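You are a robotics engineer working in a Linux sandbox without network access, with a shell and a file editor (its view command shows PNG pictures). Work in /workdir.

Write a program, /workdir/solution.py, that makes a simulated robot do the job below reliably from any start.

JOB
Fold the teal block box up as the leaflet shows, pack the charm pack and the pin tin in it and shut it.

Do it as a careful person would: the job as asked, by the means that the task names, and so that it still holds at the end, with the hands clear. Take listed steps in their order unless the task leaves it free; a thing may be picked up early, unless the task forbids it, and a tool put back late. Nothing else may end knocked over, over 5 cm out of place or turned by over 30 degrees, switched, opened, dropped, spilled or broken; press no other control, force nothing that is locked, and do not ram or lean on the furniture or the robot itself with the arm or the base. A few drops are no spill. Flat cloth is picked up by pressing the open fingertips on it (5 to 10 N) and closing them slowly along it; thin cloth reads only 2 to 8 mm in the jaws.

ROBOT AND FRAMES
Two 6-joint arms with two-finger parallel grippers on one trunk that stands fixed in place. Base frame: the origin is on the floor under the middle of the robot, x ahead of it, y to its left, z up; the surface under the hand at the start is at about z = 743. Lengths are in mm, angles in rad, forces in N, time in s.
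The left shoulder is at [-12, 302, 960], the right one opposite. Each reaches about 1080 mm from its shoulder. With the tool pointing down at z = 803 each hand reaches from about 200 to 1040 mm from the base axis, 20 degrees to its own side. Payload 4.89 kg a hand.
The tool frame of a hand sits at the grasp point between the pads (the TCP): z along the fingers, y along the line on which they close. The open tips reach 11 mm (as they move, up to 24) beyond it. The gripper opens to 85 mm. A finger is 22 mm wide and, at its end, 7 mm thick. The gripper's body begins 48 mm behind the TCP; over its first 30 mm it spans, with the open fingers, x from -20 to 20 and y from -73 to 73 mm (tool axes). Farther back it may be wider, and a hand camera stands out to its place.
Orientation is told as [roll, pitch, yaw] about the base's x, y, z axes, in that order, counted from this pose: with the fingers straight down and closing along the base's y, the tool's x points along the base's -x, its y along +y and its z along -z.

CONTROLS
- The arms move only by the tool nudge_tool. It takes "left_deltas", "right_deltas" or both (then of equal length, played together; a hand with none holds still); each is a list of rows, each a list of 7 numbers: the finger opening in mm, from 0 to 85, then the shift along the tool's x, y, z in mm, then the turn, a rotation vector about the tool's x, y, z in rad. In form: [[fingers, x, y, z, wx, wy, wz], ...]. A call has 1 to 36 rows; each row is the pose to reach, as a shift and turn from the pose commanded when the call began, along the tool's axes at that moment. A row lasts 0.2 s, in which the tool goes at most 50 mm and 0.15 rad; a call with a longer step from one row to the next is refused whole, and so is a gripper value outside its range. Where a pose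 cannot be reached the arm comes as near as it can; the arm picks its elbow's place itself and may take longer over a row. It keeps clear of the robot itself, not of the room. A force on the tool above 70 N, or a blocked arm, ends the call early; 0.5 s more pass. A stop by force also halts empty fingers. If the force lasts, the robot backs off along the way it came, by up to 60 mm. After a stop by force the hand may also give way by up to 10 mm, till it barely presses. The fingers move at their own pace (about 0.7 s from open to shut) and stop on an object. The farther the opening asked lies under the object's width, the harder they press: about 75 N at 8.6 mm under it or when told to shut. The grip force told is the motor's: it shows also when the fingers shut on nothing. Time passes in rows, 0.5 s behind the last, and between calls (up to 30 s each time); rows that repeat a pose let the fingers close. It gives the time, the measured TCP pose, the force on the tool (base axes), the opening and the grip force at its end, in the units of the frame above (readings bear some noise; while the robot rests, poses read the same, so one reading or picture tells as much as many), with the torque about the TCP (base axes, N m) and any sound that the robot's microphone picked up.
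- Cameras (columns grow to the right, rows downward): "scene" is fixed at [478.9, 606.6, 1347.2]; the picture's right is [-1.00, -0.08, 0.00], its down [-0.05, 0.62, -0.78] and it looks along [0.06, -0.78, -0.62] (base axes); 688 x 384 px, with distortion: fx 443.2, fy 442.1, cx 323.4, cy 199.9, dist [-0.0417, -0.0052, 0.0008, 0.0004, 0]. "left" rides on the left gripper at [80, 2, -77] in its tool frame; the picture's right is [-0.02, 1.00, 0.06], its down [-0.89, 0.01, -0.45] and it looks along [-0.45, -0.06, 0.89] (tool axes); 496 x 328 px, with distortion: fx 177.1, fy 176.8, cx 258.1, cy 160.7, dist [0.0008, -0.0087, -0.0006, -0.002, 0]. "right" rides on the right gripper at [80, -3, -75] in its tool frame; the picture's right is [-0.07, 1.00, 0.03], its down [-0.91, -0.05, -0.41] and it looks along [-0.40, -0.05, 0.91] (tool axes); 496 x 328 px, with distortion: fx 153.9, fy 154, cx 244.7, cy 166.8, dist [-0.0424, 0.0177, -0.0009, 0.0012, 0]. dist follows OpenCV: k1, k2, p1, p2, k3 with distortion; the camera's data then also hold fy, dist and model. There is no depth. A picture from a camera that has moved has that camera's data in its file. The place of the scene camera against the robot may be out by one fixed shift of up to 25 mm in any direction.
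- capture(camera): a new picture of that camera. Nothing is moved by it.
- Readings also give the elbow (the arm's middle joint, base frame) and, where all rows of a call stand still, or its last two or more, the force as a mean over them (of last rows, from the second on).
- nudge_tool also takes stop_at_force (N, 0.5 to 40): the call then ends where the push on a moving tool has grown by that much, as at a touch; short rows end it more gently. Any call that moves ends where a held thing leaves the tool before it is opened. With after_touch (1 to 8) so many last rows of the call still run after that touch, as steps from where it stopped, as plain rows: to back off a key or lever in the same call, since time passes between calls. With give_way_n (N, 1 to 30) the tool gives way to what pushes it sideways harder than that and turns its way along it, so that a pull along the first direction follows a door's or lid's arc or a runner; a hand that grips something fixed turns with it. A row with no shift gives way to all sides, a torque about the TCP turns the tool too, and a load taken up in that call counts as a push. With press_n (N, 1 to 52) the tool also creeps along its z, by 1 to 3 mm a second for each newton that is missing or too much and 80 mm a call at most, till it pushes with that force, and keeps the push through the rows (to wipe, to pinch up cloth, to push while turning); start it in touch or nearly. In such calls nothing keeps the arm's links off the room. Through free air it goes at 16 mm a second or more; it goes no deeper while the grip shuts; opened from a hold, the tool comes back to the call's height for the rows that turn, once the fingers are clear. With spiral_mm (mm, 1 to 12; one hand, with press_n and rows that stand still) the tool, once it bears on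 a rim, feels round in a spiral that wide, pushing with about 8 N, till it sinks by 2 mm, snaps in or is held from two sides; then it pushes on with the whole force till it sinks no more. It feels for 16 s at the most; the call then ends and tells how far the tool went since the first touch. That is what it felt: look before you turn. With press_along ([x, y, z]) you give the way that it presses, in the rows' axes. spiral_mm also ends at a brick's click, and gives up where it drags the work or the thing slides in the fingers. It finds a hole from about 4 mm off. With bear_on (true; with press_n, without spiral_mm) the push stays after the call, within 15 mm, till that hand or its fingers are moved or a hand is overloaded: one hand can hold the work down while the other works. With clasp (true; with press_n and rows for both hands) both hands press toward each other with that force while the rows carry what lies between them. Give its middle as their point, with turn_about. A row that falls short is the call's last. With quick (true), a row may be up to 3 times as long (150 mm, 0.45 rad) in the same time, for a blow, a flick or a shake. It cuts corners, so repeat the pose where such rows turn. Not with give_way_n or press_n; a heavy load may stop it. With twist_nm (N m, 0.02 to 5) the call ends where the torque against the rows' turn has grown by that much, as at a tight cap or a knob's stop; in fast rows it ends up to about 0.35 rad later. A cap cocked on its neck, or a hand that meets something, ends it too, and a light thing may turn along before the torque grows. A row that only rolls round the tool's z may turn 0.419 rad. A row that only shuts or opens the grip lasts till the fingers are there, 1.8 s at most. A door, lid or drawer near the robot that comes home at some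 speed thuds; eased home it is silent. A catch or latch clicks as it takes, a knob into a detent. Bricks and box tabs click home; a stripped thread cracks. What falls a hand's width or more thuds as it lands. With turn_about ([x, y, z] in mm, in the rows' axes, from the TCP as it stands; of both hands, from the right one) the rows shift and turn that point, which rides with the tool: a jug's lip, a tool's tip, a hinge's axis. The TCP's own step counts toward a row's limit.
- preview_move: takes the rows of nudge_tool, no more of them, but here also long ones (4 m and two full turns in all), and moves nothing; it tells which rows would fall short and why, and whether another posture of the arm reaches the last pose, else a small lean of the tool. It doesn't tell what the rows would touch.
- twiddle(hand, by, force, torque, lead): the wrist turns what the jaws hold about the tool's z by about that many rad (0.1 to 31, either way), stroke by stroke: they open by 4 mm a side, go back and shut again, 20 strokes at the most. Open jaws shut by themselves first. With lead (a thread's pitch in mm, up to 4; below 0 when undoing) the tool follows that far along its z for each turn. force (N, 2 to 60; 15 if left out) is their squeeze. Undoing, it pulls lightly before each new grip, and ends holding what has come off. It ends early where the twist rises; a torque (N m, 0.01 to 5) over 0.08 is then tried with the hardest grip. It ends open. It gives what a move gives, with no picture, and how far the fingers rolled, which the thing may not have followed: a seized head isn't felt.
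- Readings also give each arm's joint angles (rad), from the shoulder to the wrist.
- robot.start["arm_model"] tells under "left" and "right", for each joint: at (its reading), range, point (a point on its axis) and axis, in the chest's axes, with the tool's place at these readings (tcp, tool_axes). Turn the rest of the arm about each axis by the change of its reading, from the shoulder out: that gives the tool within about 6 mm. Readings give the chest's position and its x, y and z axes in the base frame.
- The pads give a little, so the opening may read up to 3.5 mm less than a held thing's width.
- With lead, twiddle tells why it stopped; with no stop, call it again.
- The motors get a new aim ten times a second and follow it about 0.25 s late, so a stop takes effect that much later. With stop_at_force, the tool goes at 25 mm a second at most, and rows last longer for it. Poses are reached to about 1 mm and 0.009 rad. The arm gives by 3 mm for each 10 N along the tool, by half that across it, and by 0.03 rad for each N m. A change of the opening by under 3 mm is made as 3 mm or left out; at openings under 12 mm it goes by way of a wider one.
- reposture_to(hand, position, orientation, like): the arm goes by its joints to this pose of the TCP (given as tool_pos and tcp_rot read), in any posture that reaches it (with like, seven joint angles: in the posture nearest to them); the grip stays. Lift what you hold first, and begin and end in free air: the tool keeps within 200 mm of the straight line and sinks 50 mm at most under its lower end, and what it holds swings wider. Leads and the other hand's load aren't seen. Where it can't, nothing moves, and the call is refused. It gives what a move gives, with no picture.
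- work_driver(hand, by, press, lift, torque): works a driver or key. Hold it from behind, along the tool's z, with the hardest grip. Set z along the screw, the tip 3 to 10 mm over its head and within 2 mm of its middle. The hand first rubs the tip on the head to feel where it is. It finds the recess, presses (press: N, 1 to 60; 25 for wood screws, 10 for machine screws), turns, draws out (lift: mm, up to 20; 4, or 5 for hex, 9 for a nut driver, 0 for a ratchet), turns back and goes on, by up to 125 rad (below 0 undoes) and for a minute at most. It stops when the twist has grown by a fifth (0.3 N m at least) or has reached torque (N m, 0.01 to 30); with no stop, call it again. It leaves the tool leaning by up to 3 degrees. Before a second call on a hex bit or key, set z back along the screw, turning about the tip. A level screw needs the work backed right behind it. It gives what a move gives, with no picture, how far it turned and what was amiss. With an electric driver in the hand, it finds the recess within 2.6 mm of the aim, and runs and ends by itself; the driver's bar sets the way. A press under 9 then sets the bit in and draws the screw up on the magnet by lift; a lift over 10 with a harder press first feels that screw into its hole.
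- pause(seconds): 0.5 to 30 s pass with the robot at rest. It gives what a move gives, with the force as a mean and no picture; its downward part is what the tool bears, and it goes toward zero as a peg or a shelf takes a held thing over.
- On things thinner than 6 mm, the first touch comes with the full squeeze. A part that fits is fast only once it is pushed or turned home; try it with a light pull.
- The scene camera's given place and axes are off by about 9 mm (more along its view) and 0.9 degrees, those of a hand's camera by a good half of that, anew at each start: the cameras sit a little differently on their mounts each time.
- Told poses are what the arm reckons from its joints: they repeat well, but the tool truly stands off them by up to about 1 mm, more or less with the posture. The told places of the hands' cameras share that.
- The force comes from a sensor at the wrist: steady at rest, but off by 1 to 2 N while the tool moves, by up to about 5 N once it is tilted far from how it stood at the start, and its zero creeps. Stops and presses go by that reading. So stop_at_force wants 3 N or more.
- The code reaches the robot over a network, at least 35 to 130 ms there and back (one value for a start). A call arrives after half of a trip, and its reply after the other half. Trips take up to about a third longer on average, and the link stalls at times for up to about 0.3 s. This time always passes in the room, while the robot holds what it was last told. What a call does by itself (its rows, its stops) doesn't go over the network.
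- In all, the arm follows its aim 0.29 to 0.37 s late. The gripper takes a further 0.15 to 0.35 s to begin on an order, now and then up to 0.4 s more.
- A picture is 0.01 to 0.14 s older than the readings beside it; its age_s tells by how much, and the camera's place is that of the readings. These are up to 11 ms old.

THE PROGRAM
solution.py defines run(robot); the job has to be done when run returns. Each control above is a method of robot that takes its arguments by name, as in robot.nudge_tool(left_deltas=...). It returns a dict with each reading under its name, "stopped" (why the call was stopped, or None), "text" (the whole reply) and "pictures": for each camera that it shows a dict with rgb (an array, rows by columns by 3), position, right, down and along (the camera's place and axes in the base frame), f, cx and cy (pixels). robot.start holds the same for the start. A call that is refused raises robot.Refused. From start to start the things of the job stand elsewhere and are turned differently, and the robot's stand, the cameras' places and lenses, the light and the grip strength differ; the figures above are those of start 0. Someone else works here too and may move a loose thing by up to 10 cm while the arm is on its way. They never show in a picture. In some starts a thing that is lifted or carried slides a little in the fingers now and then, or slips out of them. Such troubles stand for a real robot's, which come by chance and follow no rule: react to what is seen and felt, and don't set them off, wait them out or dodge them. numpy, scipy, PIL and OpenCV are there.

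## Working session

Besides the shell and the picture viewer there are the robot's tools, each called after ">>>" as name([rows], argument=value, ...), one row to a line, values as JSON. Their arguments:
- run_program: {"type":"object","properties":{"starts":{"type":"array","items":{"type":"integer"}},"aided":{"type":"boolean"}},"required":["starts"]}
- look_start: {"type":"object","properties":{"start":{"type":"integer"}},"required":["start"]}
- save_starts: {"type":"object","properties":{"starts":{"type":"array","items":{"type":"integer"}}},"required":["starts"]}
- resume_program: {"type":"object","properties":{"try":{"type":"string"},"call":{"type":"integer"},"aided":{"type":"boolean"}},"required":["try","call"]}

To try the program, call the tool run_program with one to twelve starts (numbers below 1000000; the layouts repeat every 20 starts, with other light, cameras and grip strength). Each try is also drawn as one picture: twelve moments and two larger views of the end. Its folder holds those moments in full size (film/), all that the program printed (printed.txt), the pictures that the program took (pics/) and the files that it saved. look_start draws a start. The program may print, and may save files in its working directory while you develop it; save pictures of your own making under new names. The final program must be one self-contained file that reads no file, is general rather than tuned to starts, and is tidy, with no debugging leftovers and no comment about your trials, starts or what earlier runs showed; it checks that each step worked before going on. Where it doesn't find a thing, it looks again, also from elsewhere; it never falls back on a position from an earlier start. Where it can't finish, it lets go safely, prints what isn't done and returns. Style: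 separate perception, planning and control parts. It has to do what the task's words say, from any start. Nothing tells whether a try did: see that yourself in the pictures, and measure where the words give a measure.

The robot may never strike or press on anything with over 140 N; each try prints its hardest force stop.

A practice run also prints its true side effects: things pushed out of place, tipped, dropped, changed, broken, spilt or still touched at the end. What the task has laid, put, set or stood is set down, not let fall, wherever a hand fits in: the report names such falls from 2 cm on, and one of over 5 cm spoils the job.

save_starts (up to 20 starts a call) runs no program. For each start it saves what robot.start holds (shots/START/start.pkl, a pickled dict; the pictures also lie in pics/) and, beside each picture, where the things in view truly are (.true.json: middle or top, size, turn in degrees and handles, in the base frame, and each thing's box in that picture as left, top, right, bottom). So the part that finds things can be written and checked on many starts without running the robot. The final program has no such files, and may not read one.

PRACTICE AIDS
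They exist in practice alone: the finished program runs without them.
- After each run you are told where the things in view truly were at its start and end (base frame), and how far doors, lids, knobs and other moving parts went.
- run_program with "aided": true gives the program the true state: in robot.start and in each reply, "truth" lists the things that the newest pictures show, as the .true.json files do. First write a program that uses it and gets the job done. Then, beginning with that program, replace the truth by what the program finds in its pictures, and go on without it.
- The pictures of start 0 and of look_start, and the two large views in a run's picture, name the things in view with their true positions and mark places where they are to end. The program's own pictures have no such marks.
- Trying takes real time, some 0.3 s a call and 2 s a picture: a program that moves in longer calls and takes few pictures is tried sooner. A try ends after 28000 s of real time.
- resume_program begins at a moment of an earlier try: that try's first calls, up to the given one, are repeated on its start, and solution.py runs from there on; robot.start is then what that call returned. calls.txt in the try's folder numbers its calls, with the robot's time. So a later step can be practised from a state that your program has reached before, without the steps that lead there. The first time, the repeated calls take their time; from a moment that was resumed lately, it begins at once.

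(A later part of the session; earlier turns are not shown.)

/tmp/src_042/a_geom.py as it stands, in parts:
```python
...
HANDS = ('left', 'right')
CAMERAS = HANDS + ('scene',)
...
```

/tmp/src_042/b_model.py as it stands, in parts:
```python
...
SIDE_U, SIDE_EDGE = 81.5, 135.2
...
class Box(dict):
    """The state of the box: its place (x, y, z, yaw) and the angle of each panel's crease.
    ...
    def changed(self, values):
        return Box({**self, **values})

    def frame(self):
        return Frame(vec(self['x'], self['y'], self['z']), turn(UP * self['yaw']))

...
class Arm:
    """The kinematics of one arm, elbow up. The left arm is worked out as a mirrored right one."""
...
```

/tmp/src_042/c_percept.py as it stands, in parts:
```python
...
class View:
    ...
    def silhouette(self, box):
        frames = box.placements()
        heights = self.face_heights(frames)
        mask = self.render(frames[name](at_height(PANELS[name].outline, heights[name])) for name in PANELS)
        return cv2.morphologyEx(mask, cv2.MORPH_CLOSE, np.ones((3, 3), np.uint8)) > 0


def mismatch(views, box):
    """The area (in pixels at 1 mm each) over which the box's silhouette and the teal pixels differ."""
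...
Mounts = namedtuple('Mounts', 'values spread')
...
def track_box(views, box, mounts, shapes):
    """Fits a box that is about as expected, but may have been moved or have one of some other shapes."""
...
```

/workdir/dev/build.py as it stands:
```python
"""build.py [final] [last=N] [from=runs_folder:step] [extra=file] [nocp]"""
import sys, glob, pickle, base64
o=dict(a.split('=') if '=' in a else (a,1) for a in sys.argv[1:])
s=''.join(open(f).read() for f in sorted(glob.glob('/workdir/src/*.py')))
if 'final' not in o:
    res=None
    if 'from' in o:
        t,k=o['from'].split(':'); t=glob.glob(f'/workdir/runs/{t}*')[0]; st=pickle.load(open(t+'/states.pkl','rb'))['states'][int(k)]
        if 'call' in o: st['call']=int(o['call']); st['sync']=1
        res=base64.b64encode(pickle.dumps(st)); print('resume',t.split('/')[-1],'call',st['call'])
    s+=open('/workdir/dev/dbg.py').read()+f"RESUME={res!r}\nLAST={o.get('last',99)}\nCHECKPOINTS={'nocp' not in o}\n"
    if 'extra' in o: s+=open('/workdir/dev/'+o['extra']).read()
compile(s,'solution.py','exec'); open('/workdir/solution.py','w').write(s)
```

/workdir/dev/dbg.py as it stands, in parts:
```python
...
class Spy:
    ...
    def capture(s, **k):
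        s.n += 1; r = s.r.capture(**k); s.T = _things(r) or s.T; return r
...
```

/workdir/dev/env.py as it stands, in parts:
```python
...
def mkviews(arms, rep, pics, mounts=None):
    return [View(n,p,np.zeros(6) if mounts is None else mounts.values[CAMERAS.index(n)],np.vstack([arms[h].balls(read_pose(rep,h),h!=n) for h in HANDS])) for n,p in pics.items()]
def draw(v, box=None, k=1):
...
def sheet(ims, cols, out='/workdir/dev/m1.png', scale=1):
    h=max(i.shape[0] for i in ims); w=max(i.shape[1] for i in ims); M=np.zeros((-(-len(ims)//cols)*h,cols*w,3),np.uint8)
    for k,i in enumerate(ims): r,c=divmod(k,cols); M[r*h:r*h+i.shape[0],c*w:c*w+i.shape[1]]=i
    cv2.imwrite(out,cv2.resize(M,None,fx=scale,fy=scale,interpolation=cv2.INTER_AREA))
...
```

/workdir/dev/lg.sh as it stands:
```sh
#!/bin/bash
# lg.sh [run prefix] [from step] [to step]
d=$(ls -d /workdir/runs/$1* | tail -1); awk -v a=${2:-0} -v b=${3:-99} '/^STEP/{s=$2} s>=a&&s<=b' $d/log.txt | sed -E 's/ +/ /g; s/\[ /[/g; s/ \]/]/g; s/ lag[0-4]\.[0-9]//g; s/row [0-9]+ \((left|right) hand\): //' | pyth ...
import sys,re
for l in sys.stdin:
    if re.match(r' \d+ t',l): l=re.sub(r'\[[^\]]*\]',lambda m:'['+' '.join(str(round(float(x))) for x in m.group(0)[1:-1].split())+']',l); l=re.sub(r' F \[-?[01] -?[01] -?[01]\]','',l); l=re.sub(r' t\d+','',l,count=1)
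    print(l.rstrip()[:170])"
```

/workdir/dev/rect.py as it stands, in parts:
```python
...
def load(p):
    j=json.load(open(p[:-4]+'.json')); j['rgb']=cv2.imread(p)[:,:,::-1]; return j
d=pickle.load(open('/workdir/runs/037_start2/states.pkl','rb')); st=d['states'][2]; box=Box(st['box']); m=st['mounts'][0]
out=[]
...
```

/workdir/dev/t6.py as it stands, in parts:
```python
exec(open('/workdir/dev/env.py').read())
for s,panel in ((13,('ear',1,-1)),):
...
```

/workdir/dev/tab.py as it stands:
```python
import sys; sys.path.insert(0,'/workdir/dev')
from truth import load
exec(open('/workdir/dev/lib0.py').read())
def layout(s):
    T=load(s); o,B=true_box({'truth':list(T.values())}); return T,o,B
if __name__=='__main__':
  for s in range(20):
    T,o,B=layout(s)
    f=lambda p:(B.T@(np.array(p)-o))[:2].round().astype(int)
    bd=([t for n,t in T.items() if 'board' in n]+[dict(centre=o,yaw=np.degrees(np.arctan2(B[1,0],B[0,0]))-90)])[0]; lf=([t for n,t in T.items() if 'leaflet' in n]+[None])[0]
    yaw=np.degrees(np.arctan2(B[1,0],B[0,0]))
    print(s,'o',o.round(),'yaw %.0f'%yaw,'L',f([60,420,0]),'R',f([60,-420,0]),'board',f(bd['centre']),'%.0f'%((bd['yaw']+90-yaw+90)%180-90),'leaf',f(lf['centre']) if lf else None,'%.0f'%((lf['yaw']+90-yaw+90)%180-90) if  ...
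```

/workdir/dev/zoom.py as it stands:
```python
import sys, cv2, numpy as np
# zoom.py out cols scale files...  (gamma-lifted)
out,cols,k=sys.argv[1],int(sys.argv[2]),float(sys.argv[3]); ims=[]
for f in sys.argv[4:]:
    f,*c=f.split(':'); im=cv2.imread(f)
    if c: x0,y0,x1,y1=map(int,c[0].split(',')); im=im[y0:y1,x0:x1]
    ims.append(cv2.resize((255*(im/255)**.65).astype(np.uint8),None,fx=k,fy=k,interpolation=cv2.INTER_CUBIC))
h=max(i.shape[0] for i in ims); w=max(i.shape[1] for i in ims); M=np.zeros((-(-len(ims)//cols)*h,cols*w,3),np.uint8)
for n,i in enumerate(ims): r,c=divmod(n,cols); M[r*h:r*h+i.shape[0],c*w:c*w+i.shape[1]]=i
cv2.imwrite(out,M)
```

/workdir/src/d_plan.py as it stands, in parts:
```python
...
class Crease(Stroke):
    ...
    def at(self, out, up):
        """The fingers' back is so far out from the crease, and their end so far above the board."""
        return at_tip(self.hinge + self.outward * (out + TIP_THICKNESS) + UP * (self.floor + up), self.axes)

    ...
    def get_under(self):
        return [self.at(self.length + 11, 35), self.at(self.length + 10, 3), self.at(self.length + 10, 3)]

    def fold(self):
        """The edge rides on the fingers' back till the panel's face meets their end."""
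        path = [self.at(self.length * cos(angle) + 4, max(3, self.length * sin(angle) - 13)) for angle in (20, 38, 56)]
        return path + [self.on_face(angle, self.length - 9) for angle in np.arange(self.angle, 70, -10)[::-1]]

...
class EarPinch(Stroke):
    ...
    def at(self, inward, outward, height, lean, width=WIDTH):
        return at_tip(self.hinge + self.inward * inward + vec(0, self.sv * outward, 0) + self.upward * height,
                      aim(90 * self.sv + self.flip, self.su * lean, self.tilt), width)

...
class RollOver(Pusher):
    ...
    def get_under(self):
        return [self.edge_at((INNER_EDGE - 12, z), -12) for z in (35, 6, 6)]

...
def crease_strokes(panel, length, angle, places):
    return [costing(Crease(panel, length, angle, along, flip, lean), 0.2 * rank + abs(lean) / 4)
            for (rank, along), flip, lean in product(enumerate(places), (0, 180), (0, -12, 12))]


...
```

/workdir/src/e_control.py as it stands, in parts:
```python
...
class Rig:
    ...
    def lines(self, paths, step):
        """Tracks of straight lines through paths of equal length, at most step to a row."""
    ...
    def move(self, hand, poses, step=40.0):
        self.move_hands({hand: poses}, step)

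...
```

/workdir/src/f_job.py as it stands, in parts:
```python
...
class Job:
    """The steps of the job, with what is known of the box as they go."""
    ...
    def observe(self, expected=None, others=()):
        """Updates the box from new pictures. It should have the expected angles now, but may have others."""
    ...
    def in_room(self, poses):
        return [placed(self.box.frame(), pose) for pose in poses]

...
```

>>> run_program(starts=[0,7,8,9], aided=true)

```text
start 0: the program ran to its end; ended at 366 s after 264 calls; force stops 0; side effects: none; picture: runs/043_start0/film.png
truly, at the start (base frame, mm): teal block box middle [526.0, -116.0, 753.0], turned 12.0 degrees; charm pack middle [606.0, -469.0, 762.0], turned 94.0 degrees; teal block box inside top [526.0, -115.0, 755.0], turned 12.0 degrees; pin tin middle [431.0, -453.0, 764.0], turned 31.0 degrees; teal block box back wall middle [503.0, -5.0, 753.0], turned to -0.0 degrees (shut 90.0, open 0.0); teal block box right back ear middle [608.0, 16.0, 753.0], turned to 0.0 degrees (shut 90.0, open 0.0); teal block box right side middle [632.0, -94.0, 753.0], turned to -0.0 degrees (shut 90.0, open 0.0); purple-edged project board middle [527.0, -112.0, 747.0], turned -97.0 degrees; teal block box left back ear middle [397.0, -29.0, 753.0], turned to 0.0 degrees (shut 90.0, open 0.0); teal block box lid middle [480.0, 100.0, 753.0], turned to -0.0 degrees (shut 90.0, open 0.0); teal block box right lid wing middle [575.0, 124.0, 753.0], turned to 0.0 degrees (shut 90.0, open 0.0); teal block box left side middle [420.0, -139.0, 753.0], turned to 0.0 degrees (shut 90.0, open 0.0); teal block box front wall middle [550.0, -227.0, 753.0], turned to -0.0 degrees (shut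 90.0, open 0.0); teal block box right front ear middle [655.0, -204.0, 753.0], turned to -0.0 degrees (shut 90.0, open 0.0); teal block box wall top middle [556.0, -256.0, 753.0], turned to -0.0 degrees (shut 90.0, open 0.0); teal block box left lid wing middle [384.0, 83.0, 753.0], turned to 0.0 degrees (shut 90.0, open 0.0)
truly, at the end (base frame, mm): teal block box middle [519.0, -111.0, 753.0], turned 10.0 degrees; charm pack middle [606.0, -469.0, 762.0], turned 94.0 degrees; teal block box inside top [519.0, -110.0, 755.0], turned 10.0 degrees; pin tin middle [431.0, -453.0, 764.0], turned 31.0 degrees; teal block box right back ear middle [556.0, -21.0, 780.0], turned to 91.9 degrees (shut 90.0, open 0.0); teal block box left back ear middle [453.0, -39.0, 780.0], turned to 90.5 degrees (shut 90.0, open 0.0); teal block box inner wall middle [538.0, -222.0, 812.0], turned to 69.3 degrees (shut 90.0, open 0.0); teal block box wall top middle [541.0, -238.0, 790.0], turned to 25.0 degrees (shut 90.0, open 0.0); teal block box back wall middle [499.0, 0.0, 753.0], turned to 0.3 degrees (shut 90.0, open 0.0); teal block box right side middle [599.0, -97.0, 780.0], turned to 89.1 degrees (shut 90.0, open 0.0); purple-edged project board middle [527.0, -112.0, 747.0], turned -97.0 degrees; teal block box left side middle [438.0, -126.0, 780.0], turned to 89.5 degrees (shut 90.0, open 0.0); teal block box front wall middle [538.0, -217.0, 770.0], turned to 39.7 degrees (shut 90.0, open 0.0); teal block box right front ear middle [585.0, -185.0, 780.0], turned to 89.0 degrees (shut 90.0, open 0.0); teal block box left front ear middle [482.0, -203.0, 780.0], turned to 88.8 degrees (shut 90.0, open 0.0); teal block box lid middle [480.0, 106.0, 754.0], turned to -0.3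 degrees (shut 90.0, open 0.0)
truly, parts that move: teal block box back wall turns from 90 (shut) to 0 (open) degrees: -0 at the start, -0 to 1.7 on the way, 0.3 at the end; teal block box right back ear turns from 90 (shut) to 0 (open) degrees: 0 at the start, -78.9 to 168.3 on the way, 91.9 at the end; teal block box right side turns from 90 (shut) to 0 (open) degrees: -0 at the start, -0 to 161.8 on the way, 89.1 at the end; teal block box left back ear turns from 90 (shut) to 0 (open) degrees: 0 at the start, -78.9 to 166.8 on the way, 90.5 at the end; teal block box lid turns from 90 (shut) to 0 (open) degrees: -0 at the start, -0.6 to 0.1 on the way, -0.3 at the end; teal block box right lid wing turns from 90 (shut) to 0 (open) degrees: 0 at the start, 0 to 0 on the way, -0 at the end; teal block box left side turns from 90 (shut) to 0 (open) degrees: 0 at the start, 0 to 162.1 on the way, 89.5 at the end; teal block box front wall turns from 90 (shut) to 0 (open) degrees: -0 at the start, -0 to 90.7 on the way, 39.7 at the end
step 6 failed: the ear still stands out
step 6 failed: the ear still stands out
step 7 failed: the tabs do not click home
step 7 failed: the edge of the card does not come up
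step 7 failed: the edge of the card does not come up
GAVE UP roll the front wall over and lock it
t=366 calls=264 real=558

start 7: the program ran to its end; ended at 156 s after 109 calls; force stops 0; side effects: none; picture: runs/043_start7/film.png
truly, at the start (base frame, mm): teal block box middle [703.0, 215.0, 745.0], turned 55.0 degrees; charm pack middle [824.0, -142.0, 754.0], turned -31.0 degrees; teal block box inside top [702.0, 216.0, 746.0], turned 55.0 degrees; pin tin middle [969.0, 2.0, 756.0], turned 8.0 degrees; teal block box back wall middle [610.0, 279.0, 745.0], turned to -0.0 degrees (shut 90.0, open 0.0); teal block box left back ear middle [549.0, 190.0, 745.0], turned to 0.0 degrees (shut 90.0, open 0.0); teal block box lid middle [521.0, 341.0, 745.0], turned to 0.0 degrees (shut 90.0, open 0.0); teal block box right back ear middle [672.0, 368.0, 745.0], turned to 0.0 degrees (shut 90.0, open 0.0); purple-edged project board middle [700.0, 218.0, 739.0], turned -51.0 degrees; teal block box left lid wing middle [463.0, 263.0, 745.0], turned to 0.0 degrees (shut 90.0, open 0.0); teal block box right lid wing middle [574.0, 423.0, 745.0], turned to 0.0 degrees (shut 90.0, open 0.0); teal block box left side middle [641.0, 126.0, 745.0], turned to -0.0 degrees (shut 90.0, open 0.0); teal block box right side middle [765.0, 304.0, 745.0], turned to -0.0 degrees (shut 90.0, open 0.0); teal block box lid flap middle [437.0, 400.0, 745.0], turned to 0.0 degrees (shut 90.0, open 0.0); teal block box front wall middle [796.0, 150.0, 745.0], turned to -0.0 degrees (shut 90.0, open 0.0); teal block box left front ear middle [734.0, 62.0, 745.0], turned to -0.0 degrees (shut 90.0, open 0.0)
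truly, at the end (base frame, mm): teal block box middle [704.0, 223.0, 745.0], turned 61.0 degrees; charm pack middle [825.0, -142.0, 754.0], turned -31.0 degrees; teal block box inside top [702.0, 224.0, 746.0], turned 61.0 degrees; pin tin middle [969.0, 2.0, 756.0], turned 8.0 degrees; teal block box back wall middle [605.0, 279.0, 745.0], turned to 0.0 degrees (shut 90.0, open 0.0); purple-edged project board middle [701.0, 218.0, 739.0], turned -51.0 degrees; teal block box left side middle [652.0, 131.0, 755.0], turned to 21.7 degrees (shut 90.0, open 0.0); teal block box left front ear middle [750.0, 76.0, 755.0], turned to 0.0 degrees (shut 90.0, open 0.0); teal block box left back ear middle [554.0, 186.0, 755.0], turned to 0.3 degrees (shut 90.0, open 0.0); teal block box right side middle [757.0, 318.0, 745.0], turned to 0.1 degrees (shut 90.0, open 0.0); teal block box right back ear middle [659.0, 373.0, 745.0], turned to 0.3 degrees (shut 90.0, open 0.0); teal block box front wall middle [803.0, 168.0, 745.0], turned to 0.0 degrees (shut 90.0, open 0.0); teal block box lid middle [511.0, 332.0, 745.0], turned to -0.0 degrees (shut 90.0, open 0.0); teal block box wall top middle [829.0, 153.0, 745.0], turned to -0.0 degrees (shut 90.0, open 0.0); teal block box right front ear middle [855.0, 262.0, 745.0], turned to 0.0 degrees (shut 90.0, open 0.0); teal block box right lid wing middle [556.0, 419.0, 745.0], turned to -0.0 degrees (shut 90.0, open 0.0)
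truly, parts that move: teal block box back wall turns from 90 (shut) to 0 (open) degrees: -0 at the start, -0 to 0.3 on the way, 0 at the end; teal block box left back ear turns from 90 (shut) to 0 (open) degrees: 0 at the start, 0 to 0.3 on the way, 0.3 at the end; teal block box lid turns from 90 (shut) to 0 (open) degrees: 0 at the start, -0.3 to 0 on the way, -0 at the end; teal block box right back ear turns from 90 (shut) to 0 (open) degrees: 0 at the start, 0 to 0.3 on the way, 0.3 at the end; teal block box left lid wing turns from 90 (shut) to 0 (open) degrees: 0 at the start, 0 to 0 on the way, 0 at the end; teal block box right lid wing turns from 90 (shut) to 0 (open) degrees: 0 at the start, 0 to 0 on the way, -0 at the end; teal block box left side turns from 90 (shut) to 0 (open) degrees: -0 at the start, -0 to 52.1 on the way, 21.7 at the end; teal block box right side turns from 90 (shut) to 0 (open) degrees: -0 at the start, -0 to 0.1 on the way, 0.1 at the end
step 1 failed: the side does not stand up
step 1 failed: the side does not stand up
step 1 failed: the side does not stand up
GAVE UP fold up the left side
t=156 calls=109 real=256

start 8: the program ran to its end; ended at 321 s after 224 calls; force stops 0; side effects: none; picture: runs/043_start8/film.png
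truly, at the start (base frame, mm): teal block box middle [666.0, 201.0, 756.0], turned -165.0 degrees; charm pack middle [910.0, -82.0, 764.0], turned 135.0 degrees; teal block box inside top [666.0, 200.0, 757.0], turned -165.0 degrees; pin tin middle [915.0, -184.0, 763.0], turned -139.0 degrees; teal block box left front ear middle [740.0, 338.0, 756.0], turned to -0.0 degrees (shut 90.0, open 0.0); teal block box wall top middle [628.0, 340.0, 756.0], turned to 0.0 degrees (shut 90.0, open 0.0); teal block box front wall middle [636.0, 311.0, 756.0], turned to -0.0 degrees (shut 90.0, open 0.0); teal block box inner wall middle [620.0, 368.0, 756.0], turned to 0.0 degrees (shut 90.0, open 0.0); teal block box lid flap middle [751.0, -112.0, 756.0], turned to 0.0 degrees (shut 90.0, open 0.0); teal block box left side middle [770.0, 230.0, 756.0], turned to -0.0 degrees (shut 90.0, open 0.0); teal block box right lid wing middle [630.0, -41.0, 756.0], turned to 0.0 degrees (shut 90.0, open 0.0); teal block box right front ear middle [532.0, 282.0, 756.0], turned to -0.0 degrees (shut 90.0, open 0.0); teal block box lid middle [724.0, -12.0, 756.0], turned to 0.0 degrees (shut 90.0, open 0.0); teal block box right side middle [561.0, 173.0, 756.0], turned to -0.0 degrees (shut 90.0, open 0.0); block box leaflet middle [960.0, 308.0, 878.0], turned -54.0 degrees; purple-edged project board middle [697.0, 138.0, 750.0], turned -57.0 degrees
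truly, at the end (base frame, mm): teal block box middle [668.0, 203.0, 756.0], turned -164.0 degrees; charm pack middle [911.0, -82.0, 764.0], turned 135.0 degrees; teal block box inside top [668.0, 201.0, 757.0], turned -164.0 degrees; pin tin middle [916.0, -185.0, 763.0], turned -139.0 degrees; teal block box right back ear middle [641.0, 108.0, 783.0], turned to 88.2 degrees (shut 90.0, open 0.0); teal block box left back ear middle [742.0, 138.0, 783.0], turned to 88.5 degrees (shut 90.0, open 0.0); purple-edged project board middle [698.0, 138.0, 750.0], turned -57.0 degrees; teal block box right side middle [589.0, 180.0, 783.0], turned to 89.4 degrees (shut 90.0, open 0.0); teal block box inner wall middle [636.0, 311.0, 815.0], turned to 72.7 degrees (shut 90.0, open 0.0); teal block box left side middle [747.0, 226.0, 783.0], turned to 88.4 degrees (shut 90.0, open 0.0); teal block box wall top middle [632.0, 327.0, 793.0], turned to 19.8 degrees (shut 90.0, open 0.0); teal block box back wall middle [700.0, 94.0, 756.0], turned to 0.3 degrees (shut 90.0, open 0.0); teal block box front wall middle [638.0, 306.0, 773.0], turned to 40.4 degrees (shut 90.0, open 0.0); teal block box right front ear middle [594.0, 269.0, 783.0], turned to 88.3 degrees (shut 90.0, open 0.0); teal block box left front ear middle [695.0, 299.0, 783.0], turned to 88.6 degrees (shut 90.0, open 0.0); teal block box lid middle [730.0, -9.0, 756.0], turned to -0.4 degrees (shut 90.0, open 0.0)
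truly, parts that move: teal block box left front ear turns from 90 (shut) to 0 (open) degrees: -0 at the start, -78.9 to 167.3 on the way, 88.6 at the end; teal block box wall top turns from 90 (shut) to 0 (open) degrees: 0 at the start, 0 to 42.2 on the way, 19.8 at the end; teal block box front wall turns from 90 (shut) to 0 (open) degrees: -0 at the start, -0 to 90.8 on the way, 40.4 at the end; teal block box inner wall turns from 90 (shut) to 0 (open) degrees: 0 at the start, 0 to 134.9 on the way, 72.7 at the end; teal block box lid flap turns from 90 (shut) to 0 (open) degrees: 0 at the start, 0 to 0 on the way, 0 at the end; teal block box left side turns from 90 (shut) to 0 (open) degrees: -0 at the start, -0 to 161.6 on the way, 88.4 at the end; teal block box right lid wing turns from 90 (shut) to 0 (open) degrees: 0 at the start, 0 to 0 on the way, 0 at the end; teal block box right front ear turns from 90 (shut) to 0 (open) degrees: -0 at the start, -78.8 to 167.5 on the way, 88.3 at the end
step 7 failed: the tabs do not click home
step 7 failed: the edge of the card does not come up
step 7 failed: the edge of the card does not come up
GAVE UP roll the front wall over and lock it
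t=320 calls=224 real=524

start 9: the program ran to its end; ended at 375 s after 239 calls; force stops 0; side effects: none; picture: runs/043_start9/film.png
truly, at the start (base frame, mm): teal block box middle [453.0, -29.0, 744.0], turned 19.0 degrees; charm pack middle [458.0, -380.0, 753.0], turned 66.0 degrees; teal block box inside top [453.0, -27.0, 746.0], turned 19.0 degrees; pin tin middle [341.0, -382.0, 755.0], turned 85.0 degrees; teal block box right side middle [556.0, 6.0, 744.0], turned to -0.0 degrees (shut 90.0, open 0.0); teal block box right back ear middle [520.0, 113.0, 744.0], turned to 0.0 degrees (shut 90.0, open 0.0); purple-edged project board middle [455.0, -23.0, 738.0], turned -90.0 degrees; teal block box right front ear middle [592.0, -101.0, 744.0], turned to -0.0 degrees (shut 90.0, open 0.0); teal block box back wall middle [417.0, 79.0, 744.0], turned to -0.0 degrees (shut 90.0, open 0.0); block box leaflet middle [779.0, -118.0, 866.0], turned -95.0 degrees; teal block box front wall middle [489.0, -136.0, 744.0], turned to -0.0 degrees (shut 90.0, open 0.0); teal block box right lid wing middle [474.0, 215.0, 744.0], turned to 0.0 degrees (shut 90.0, open 0.0); teal block box wall top middle [499.0, -164.0, 744.0], turned to -0.0 degrees (shut 90.0, open 0.0); teal block box lid middle [382.0, 181.0, 744.0], turned to -0.0 degrees (shut 90.0, open 0.0); teal block box left side middle [351.0, -63.0, 744.0], turned to -0.0 degrees (shut 90.0, open 0.0); teal block box inner wall middle [508.0, -192.0, 744.0], turned to -0.0 degrees (shut 90.0, open 0.0)
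truly, at the end (base frame, mm): teal block box middle [457.0, -30.0, 744.0], turned 18.0 degrees; charm pack middle [459.0, -381.0, 753.0], turned 66.0 degrees; teal block box inside top [457.0, -28.0, 746.0], turned 18.0 degrees; pin tin middle [342.0, -382.0, 755.0], turned 85.0 degrees; teal block box right back ear middle [482.0, 65.0, 771.0], turned to 91.2 degrees (shut 90.0, open 0.0); teal block box left back ear middle [383.0, 29.0, 771.0], turned to 97.3 degrees (shut 90.0, open 0.0); teal block box inner wall middle [492.0, -136.0, 805.0], turned to 70.7 degrees (shut 90.0, open 0.0); teal block box wall top middle [497.0, -151.0, 783.0], turned to 20.2 degrees (shut 90.0, open 0.0); teal block box back wall middle [422.0, 78.0, 745.0], turned to 0.7 degrees (shut 90.0, open 0.0); teal block box right side middle [535.0, -4.0, 771.0], turned to 88.7 degrees (shut 90.0, open 0.0); purple-edged project board middle [456.0, -24.0, 738.0], turned -90.0 degrees; teal block box left side middle [380.0, -55.0, 771.0], turned to 89.6 degrees (shut 90.0, open 0.0); teal block box front wall middle [490.0, -131.0, 762.0], turned to 41.7 degrees (shut 90.0, open 0.0); teal block box right front ear middle [534.0, -93.0, 771.0], turned to 88.3 degrees (shut 90.0, open 0.0); teal block box left front ear middle [434.0, -126.0, 771.0], turned to 89.0 degrees (shut 90.0, open 0.0); teal block box lid middle [389.0, 181.0, 745.0], turned to -0.8 degrees (shut 90.0, open 0.0)
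truly, parts that move: teal block box right side turns from 90 (shut) to 0 (open) degrees: -0 at the start, -0 to 161.6 on the way, 88.7 at the end; teal block box right back ear turns from 90 (shut) to 0 (open) degrees: 0 at the start, -78.9 to 167.4 on the way, 91.2 at the end; teal block box right front ear turns from 90 (shut) to 0 (open) degrees: -0 at the start, -78.9 to 167 on the way, 88.3 at the end; teal block box back wall turns from 90 (shut) to 0 (open) degrees: -0 at the start, -0 to 0.7 on the way, 0.7 at the end; teal block box front wall turns from 90 (shut) to 0 (open) degrees: -0 at the start, -0 to 90.7 on the way, 41.7 at the end; teal block box right lid wing turns from 90 (shut) to 0 (open) degrees: 0 at the start, 0 to 0 on the way, -0 at the end; teal block box wall top turns from 90 (shut) to 0 (open) degrees: -0 at the start, -1.1 to 44.1 on the way, 20.2 at the end; teal block box lid turns from 90 (shut) to 0 (open) degrees: -0 at the start, -0.8 to -0 on the way, -0.8 at the end
step 7 failed: the tabs do not click home
step 7 failed: the tabs do not click home
step 7 failed: the edge of the card does not come up
GAVE UP roll the front wall over and lock it
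t=375 calls=239 real=593
```

```bash
cd /workdir; dev/lg.sh 043_start8 7 7 | head -24;  dev/lg.sh 043_start7 0 1 | head -34; dev/lg.sh 043_start0 6 6 | head -24
```

```text
STEP 7 roll the front wall over and lock it call 118
 119 r4 [4 13 100] lag19.5
 120 l14 [0 -209 99] r14 [0 34 108] F [1 -2 0]
 match 0.94 cpu 0.2
 OBS 123 err [-0.2 0.4 0.1] 0.1
 124 r5 [-1 34 11] F [2 -1 0]
 125 r4 [-1 34 8] F [11 1 33]
 126 r4 [-1 34 8] F [5 -2 37]
 127 l5 [0 -209 4]
 128 l8 [1 -209 0] F [-1 0 2] FELT
 129 l3 [0 -203 0] F [1 -6 2]
 130 l1 [0 -202 0] F [0 -11 1]
 131 l2 [0 -189 35] lag5.3 F [2 -14 7] wt=15 iw=25
 132 l1 [0 -214 35] wt=1 iw=8
 133 l15 [0 -221 4]
 134 l19 [-1 -80 87] F [-1 -2 2] fw=74 wt=16 iw=45
 135 l17 [0 -58 14] lag9.8 F [-4 29 -11] fw=91 wt=27 iw=135 rfe=90
 136 l2 [1 -65 13] lag10.7 F [-3 29 -12] wt=42 iw=130 ls=90
 137 l7 [0 -83 61] fw=42 wt=20 iw=73 ls=88 rfe=88
 138 l4 [-1 -82 37] lag24.2
 139 l3 [-1 -83 90]
 140 l5 [0 -58 16]
 141 l4 [0 -80 18]
 142 l7 [0 -82 61]
STEP 0 find the blank call 0
 4 l17 [29 234 155] r17 [-67 -82 156]
 8 l25 [29 234 155] r25 [-68 -82 156]
 12 l15 [0 0 102] r15 [-220 -254 235]
 13 l5 [0 0 15]
 14 l17 [0 0 -1] lag7.6 FELT
 15 l4 [0 0 99]
 ITEM charm pack [-226.2 -303.5 0.] err [-0.1 -1.9] -1.0
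 ITEM pin tin [-21.6 -342.2 0.] err [2.9 0.6] -8.0
END item err [-0.6 0.5 -0.5] 0.2 cha [-0.1 -1.9] pin [2.9 0.6]
STEP 1 fold up the left side call 16
 17 l19 [0 48 106] r19 [-146 -41 99]
 match 1.00 cpu 0.1
 OBS 20 err [-0.2 0.4 -0.5] 0.4
 21 l5 [0 48 9]
 22 l4 [0 48 4] lag5.2 F [-4 6 33]
 23 l4 [0 47 4] F [-2 2 36]
 24 r5 [-147 -42 4]
 25 r8 [-146 -42 0] F [1 -1 2] FELT
 26 r3 [-140 -42 0] F [-7 0 3]
 27 r1 [-139 -42 0] F [-11 0 4]
 28 r2 [-121 -42 34]
 29 r1 [-152 -42 35]
 30 r3 [-147 -41 4]
 31 r8 [-147 -42 0] F [0 -1 2] FELT
 32 r3 [-138 -42 0] F [-2 0 2]
 33 r1 [-137 -42 0] F [-7 1 3]
 34 r1 [-135 -42 0] F [-12 -1 3]
 35 r2 [-122 -44 32] F [-13 -3 3] ls=37
 36 r1 [-151 -42 35] ls=13
 37 r4 [-151 -42 3]
 38 r17 [-44 -42 12]
 39 r4 [-44 -42 2] lag9.8 F [-9 2 26]
 40 r13 [-146 -42 86] lag14.3
STEP 6 fold in the right front ear call 109
 110 l4 [-2 17 102] lag16.9
 111 r11 [168 -126 100] w49.6/50 g0
 112 l8 [0 15 107]
 match 0.87 cpu 0.2
 OBS 115 err [-0.8 -0.5 -0.2] 0.2 rbe 86/92
 116 l5 [0 15 9]
 117 l4 [0 15 3] lag6.0 F [-6 7 33]
 118 l4 [0 15 4] F [-2 1 36]
 119 r13 [76 -53 32] w49.6/50 g0 rfe=144
 120 r1 [77 -53 29] F [2 0 1] w12.0/12 g2 rs=92 rfe=168
 121 r1 [77 -53 32] w50.0/50 g0 rs=86 rfe=143
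 122 r14 [77 -53 101] w50.0/50 g0 rs=89 rfe=89
 match 0.74 cpu 0.4
 OBS 125 err [-1.8 -0.7 -0.2] 0.3 rbe 84/92 rfe 19/89
FAILED the ear still stands out
 126 l4 [2 17 92] lag17.9
 127 r2 [79 -53 111] w50.0/50 g0
 128 l4 [0 15 106] r4 [129 -126 101] w50.0/50 g0
 match 0.84 cpu 0.2
 OBS 131 err [-0.8 -0.7 -0.2] -0.0 rbe 83/92 rfe 19/89
 132 l5 [-1 15 9]
 133 l4 [-1 15 3] lag6.2 F [-6 7 33]
 134 l4 [-1 15 3] F [-4 2 36]
```

```bash
cd /workdir && dev/lg.sh 043_start7 1 1 | sed -n '25,60p' | grep -v "^ [0-9]* [lr][0-9]* \[[-0-9 ]*\]$"; cat > dev/reobs.py <<'E'
"""reobs.py run call : redo an observation offline and draw it"""
exec(open('/workdir/dev/env.py').read()); import json
def reobs(run, call):
    D=glob.glob(f'/workdir/runs/{run}*')[0]; d=pickle.load(open(D+'/states.pkl','rb'))
    i=[s[0]+3 for s in d['seen']].index(call); n,box,a,rep,m=d['seen'][i]; m=Mounts(*m)
    arms={h:Arm(d['start'],h) for h in HANDS}; best=None
    F={c:sorted(glob.glob(D+f'/pics/*_{c}.png')) for c in CAMERAS}
    caps=[int(l.split()[0].rstrip(':.')) for l in open(D+'/calls.txt') if 'capture' in l and l.split()[0].rstrip(':.').isdigit()]
    k=(caps.index(call)-len(caps))//3
    pics={c:{**json.load(open(F[c][k][:-4]+'.json')),'rgb':cv2.imread(F[c][k])[:,:,::-1]} for c in CAMERAS}
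    box=Box(box).changed(a[0] if a and a[0] else {})
    return mkviews(arms,rep,pics,m),box,m,(a[1] if len(a)>1 else ())
def outline(v,box):
    im=draw(v,box); s=np.uint8(v.silhouette(box)); im[(s>0)&(cv2.erode(s,np.ones((3,3)))==0)]=(0,255,255); im[(s>0)&~v.teal&v.clear]=(255,0,255); im[(s==0)&v.teal&v.clear]=(255,255,0); return im
if __name__=='__main__':
    views,box,m,o=reobs(sys.argv[1],int(sys.argv[2])); f=track_box(views,box,m,()); g=track_box(views,box,m,o)
    print(f.match,[round(mismatch([v],f.box)) for v in views],g.match,[round(mismatch([v],g.box)) for v in views])
    sheet([outline(v,f.box)[:328,:496] for v in views],3)
E
python3 dev/reobs.py 043_start0 125
```

```text
 match 0.84 cpu 0.4
 OBS 43 err [-0. 1.4 -0.5] 0.3 lbe -33/0 lfe -34/0
FAILED the side does not stand up
 44 l4 [-5 48 93] lag17.1
 46 l2 [-1 49 106] r2 [-146 -42 100]
 match 0.96 cpu 0.2
 OBS 49 err [-0.3 0.3 -0.5] 0.6 lbe -26/0
 51 l4 [0 48 4] lag5.2 F [-4 6 33]
 52 l4 [0 48 4] F [-2 2 36]
 54 r8 [-147 -42 0] F [-2 -1 2] FELT
 55 r3 [-142 -44 0] F [-15 -5 3]
 56 r2 [-123 -42 36] ls=16
 59 r8 [-147 -42 0] F [0 -1 2] FELT
 60 r3 [-141 -42 0] F [-12 -1 3]
 64 r8 [-147 -42 0] F [-1 1 2] FELT
 65 r3 [-141 -43 0] F [-11 -1 3]
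 66 r1 [-140 -43 0] F [-13 -1 3]
 67 r2 [-123 -42 34] F [-6 -1 0] ls=49
 68 r1 [-152 -42 35] ls=20
 71 r4 [-44 -42 3] lag9.6 F [-9 4 28]
 72 r13 [-147 -42 86] lag14.2
 match 0.84 cpu 0.6
 OBS 75 err [0.2 1.2 -0.5] 0.4 lbe -32/0 lfe -29/0
FAILED the side does not stand up
 76 l4 [-5 49 93] lag16.5
0.7551622418879056 [5501, 39955, 11708] 0.7411764705882353 [5502, 39593, 11588]
```

View /workdir/dev/m1.png

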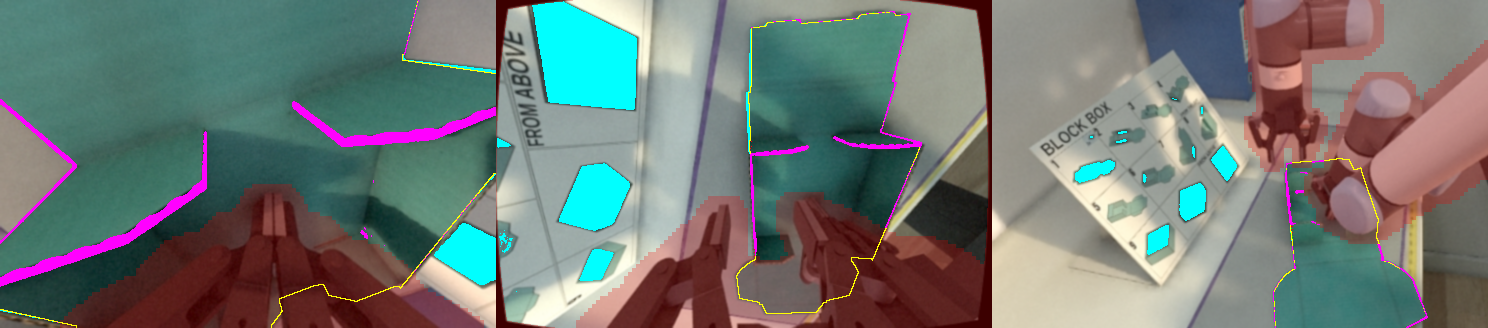

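```bash
cd /workdir && sed -n '/ 35 t/,/ 40 t/p;/ 67 t/,/ 72 t/p' runs/043_start7/log.txt | cut -c1-110; ls runs/043_start7/film; dev/lg.sh 043_start7 1 1 | tail -22 | head -17
```

```text
   35 t52 r2 [-122.2  -43.9   31.6] lag3.9 F [-12.6  -2.7   3.4] ls=37   
   36 t53 r1 [-150.8  -41.9   34.9] lag0.4 F [-0.7 -0.1  0. ] ls=13   
   37 t54 r4 [-150.8  -41.8    2.6] lag0.6 F [-0.3  0.2  0.4]   
   38 t58 r17 [-43.9 -42.   12.1] lag0.3 F [-0.3 -0.6  0.6]   
   39 t60 r4 [-44.  -41.9   2.5] lag9.8 F [-9.   2.  26.4]   
   40 t63 r13 [-146.   -41.6   85.7] lag14.3 F [-0.7 -0.2  0.4]   
   67 t96 r2 [-123.4  -42.4   34. ] lag1.7 F [-6.  -0.8  0.1] ls=49   
   68 t97 r1 [-151.6  -42.    35.1] lag0.4 F [-0.5 -0.4  0.4] ls=20   
   69 t99 r4 [-150.9  -41.8    3.4] lag0.6 F [-0.7 -0.1  1.1]   
   70 t103 r17 [-44.4 -41.9  12.3] lag0.4 F [-0.9 -0.2  1.4]   
   71 t104 r4 [-43.9 -41.9   2.7] lag9.6 F [-8.7  3.7 27.8]   
   72 t108 r13 [-146.6  -41.9   85.8] lag14.2 F [-0.9 -0.1  0.5]   
00_0s.png
01_11s.png
02_24s.png
03_30s.png
04_49s.png
05_63s.png
06_77s.png
07_94s.png
08_114s.png
09_122s.png
10_144s.png
11_156s.png
 89 r1 [-151 -42 35]
 90 r3 [-147 -42 4]
 91 r8 [-147 -42 0] F [0 -1 2] FELT
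 92 r3 [-141 -42 0] F [-12 0 4]
 93 r2 [-122 -43 36]
 94 r1 [-151 -42 35]
 95 r3 [-147 -42 4]
 96 r8 [-147 -42 0] F [-1 0 4] FELT
 97 r3 [-141 -42 0] F [-9 -2 4]
 98 r1 [-139 -43 0] F [-14 -1 5]
 99 r2 [-122 -42 33] F [-6 0 0] ls=52
 100 r1 [-151 -41 34] ls=22
 101 r4 [-151 -42 3]
 102 r17 [-44 -41 12]
 103 r4 [-44 -42 3] lag9.5 F [-8 2 26]
 104 r13 [-147 -42 85] lag14.7
 match 0.90 cpu 0.4
```

```bash
cd /workdir && cat > dev/x1.py <<'E'
def _side(self, su):
    hand = 'right'; self.pinning = 'left'
    st = min(crease_strokes(('side', su), SIDE_EDGE - SIDE_U, 168, (-42,)), key=lambda s: np.abs(self.box.frame().axes @ s.axes - self.rig.aims[hand].axes).sum())
    self.move(hand, [st.at(st.length + 11, 60)]); self.observe({('side', su): 20}); self.rig.robot.capture(camera='right')
    self.move(hand, st.get_under(), step=25)
    for p in self.rig.lines({hand: self.in_room(st.fold()[:4])}, 4)[hand][:14]: self.rig.move(hand, [p])
    self.rig.robot.capture(camera='right')
Job.fold_side = _side
E
python3 dev/build.py from=043_start7:1 call=68 last=1 extra=x1.py
```

```text
resume 043_start7 call 68
```

>>> resume_program(try="043_start7", call=68, aided=true)

```text
start 7: the program ran to its end; ended at 116 s after 23 calls; force stops 0; side effects: kit is still touched; kit left side is still touched; picture: runs/044_start7/film.png
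truly, at the start (base frame, mm): teal block box middle [703.0, 215.0, 745.0], turned 55.0 degrees; charm pack middle [824.0, -142.0, 754.0], turned -31.0 degrees; teal block box inside top [702.0, 216.0, 746.0], turned 55.0 degrees; pin tin middle [969.0, 2.0, 756.0], turned 8.0 degrees; teal block box back wall middle [610.0, 279.0, 745.0], turned to -0.0 degrees (shut 90.0, open 0.0); teal block box left back ear middle [549.0, 190.0, 745.0], turned to 0.0 degrees (shut 90.0, open 0.0); teal block box lid middle [521.0, 341.0, 745.0], turned to 0.0 degrees (shut 90.0, open 0.0); teal block box right back ear middle [672.0, 368.0, 745.0], turned to 0.0 degrees (shut 90.0, open 0.0); purple-edged project board middle [700.0, 218.0, 739.0], turned -51.0 degrees; teal block box left lid wing middle [463.0, 263.0, 745.0], turned to 0.0 degrees (shut 90.0, open 0.0); teal block box right lid wing middle [574.0, 423.0, 745.0], turned to 0.0 degrees (shut 90.0, open 0.0); teal block box left side middle [641.0, 126.0, 745.0], turned to -0.0 degrees (shut 90.0, open 0.0); teal block box right side middle [765.0, 304.0, 745.0], turned to -0.0 degrees (shut 90.0, open 0.0); teal block box lid flap middle [437.0, 400.0, 745.0], turned to 0.0 degrees (shut 90.0, open 0.0); teal block box front wall middle [796.0, 150.0, 745.0], turned to -0.0 degrees (shut 90.0, open 0.0); teal block box left front ear middle [734.0, 62.0, 745.0], turned to -0.0 degrees (shut 90.0, open 0.0)
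truly, at the end (base frame, mm): teal block box middle [706.0, 222.0, 745.0], turned 59.0 degrees; charm pack middle [825.0, -142.0, 754.0], turned -31.0 degrees; teal block box inside top [705.0, 223.0, 746.0], turned 59.0 degrees; pin tin middle [969.0, 2.0, 756.0], turned 8.0 degrees; teal block box left side middle [658.0, 141.0, 768.0], turned to 62.3 degrees (shut 90.0, open 0.0); purple-edged project board middle [701.0, 218.0, 739.0], turned -51.0 degrees; teal block box back wall middle [609.0, 280.0, 745.0], turned to 0.0 degrees (shut 90.0, open 0.0); teal block box left front ear middle [755.0, 84.0, 768.0], turned to 0.0 degrees (shut 90.0, open 0.0); teal block box left back ear middle [562.0, 199.0, 768.0], turned to 0.3 degrees (shut 90.0, open 0.0); teal block box right side middle [762.0, 315.0, 745.0], turned to 0.1 degrees (shut 90.0, open 0.0); teal block box right back ear middle [665.0, 372.0, 745.0], turned to 0.3 degrees (shut 90.0, open 0.0); teal block box front wall middle [804.0, 164.0, 745.0], turned to 0.0 degrees (shut 90.0, open 0.0); teal block box wall top middle [829.0, 149.0, 745.0], turned to -0.0 degrees (shut 90.0, open 0.0); teal block box lid middle [516.0, 335.0, 745.0], turned to -0.0 degrees (shut 90.0, open 0.0); teal block box inner wall middle [855.0, 134.0, 745.0], turned to -0.0 degrees (shut 90.0, open 0.0); teal block box right lid wing middle [563.0, 421.0, 745.0], turned to -0.0 degrees (shut 90.0, open 0.0)
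truly, parts that move: teal block box back wall turns from 90 (shut) to 0 (open) degrees: -0 at the start, -0 to 0.3 on the way, 0 at the end; teal block box left back ear turns from 90 (shut) to 0 (open) degrees: 0 at the start, 0 to 0.3 on the way, 0.3 at the end; teal block box lid turns from 90 (shut) to 0 (open) degrees: 0 at the start, -0.3 to 0 on the way, -0 at the end; teal block box right back ear turns from 90 (shut) to 0 (open) degrees: 0 at the start, 0 to 0.3 on the way, 0.3 at the end; teal block box left lid wing turns from 90 (shut) to 0 (open) degrees: 0 at the start, 0 to 0 on the way, 0 at the end; teal block box right lid wing turns from 90 (shut) to 0 (open) degrees: 0 at the start, 0 to 0 on the way, -0 at the end; teal block box left side turns from 90 (shut) to 0 (open) degrees: -0 at the start, -0 to 62.3 on the way, 62.3 at the end; teal block box right side turns from 90 (shut) to 0 (open) degrees: -0 at the start, -0 to 0.1 on the way, 0.1 at the end
t=116 calls=91 real=36
```

```bash
cd /workdir && cat $(ls -d runs/* | tail -1)/log.txt | sed 's/  */ /g' | cut -c1-110; python3 dev/zoom.py /tmp/z.png 2 1.3 $(ls $(ls -d runs/* | tail -1)/pics/*right.png | tail -2)
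```

```text
STEP 1 fold up the left side call 69
 70 t99 r1 [-152.1 -42.1 59.8] lag0.3 F [-0.2 -0.5 0.4] ls=20 
 match 0.99 cpu 0.2
 OBS 73 err [-0.1 1.4 -0.5] 0.3
 75 t102 r5 [-151.5 -42. 3. ] lag0.2 F [-0.8 0.1 1. ] 
 76 t102 r1 [-147.7 -42.4 4. ] lag0.7 F [-0.5 -0.5 0.3] 
 77 t103 r1 [-144.8 -42.6 4.4] lag0.7 F [-0.4 0. 0.7] 
 78 t104 r1 [-144.4 -42.3 5.8] lag2.3 F [-8.4 0.7 3.2] ls=21 
 79 t105 r1 [-143. -42.7 8.7] lag2.6 F [-9.1 0.5 2.6] ls=24 
 80 t106 r1 [-141.1 -42.9 12.4] lag2.7 F [-10.7 -1.2 3.7] ls=29 
 81 t107 r1 [-139.6 -42.9 14.7] lag2.6 F [-8.4 -1.1 2.6] ls=32 
 82 t108 r1 [-138. -43. 17.4] lag2.6 F [-6.7 -0.7 2. ] ls=35 
 83 t109 r1 [-136.1 -43. 20. ] lag2.3 F [-6.7 0.1 1.8] ls=39 
 84 t110 r1 [-133.5 -43.1 22.9] lag2.3 F [-8.8 -1.1 3.3] ls=43 
 85 t111 r1 [-131.6 -43.2 25. ] lag2.7 F [-8.5 -1.3 2.9] ls=46 
 86 t112 r1 [-128.6 -43.2 27.5] lag2.4 F [-7.9 -1.2 3.1] ls=50 
 87 t113 r1 [-126.3 -43.2 29.7] lag2.5 F [-7.3 -1.2 3.3] ls=54 
 88 t114 r1 [-123.6 -43.1 31.4] lag2.3 F [-6.3 -1.5 2.8] ls=57 
 89 t114 r1 [-119.6 -43.2 34.3] lag1.9 F [-6.5 -1.9 3.8] ls=62 
END err [-0.8 1.4 -0.5] -0.2 ls 19/62
```

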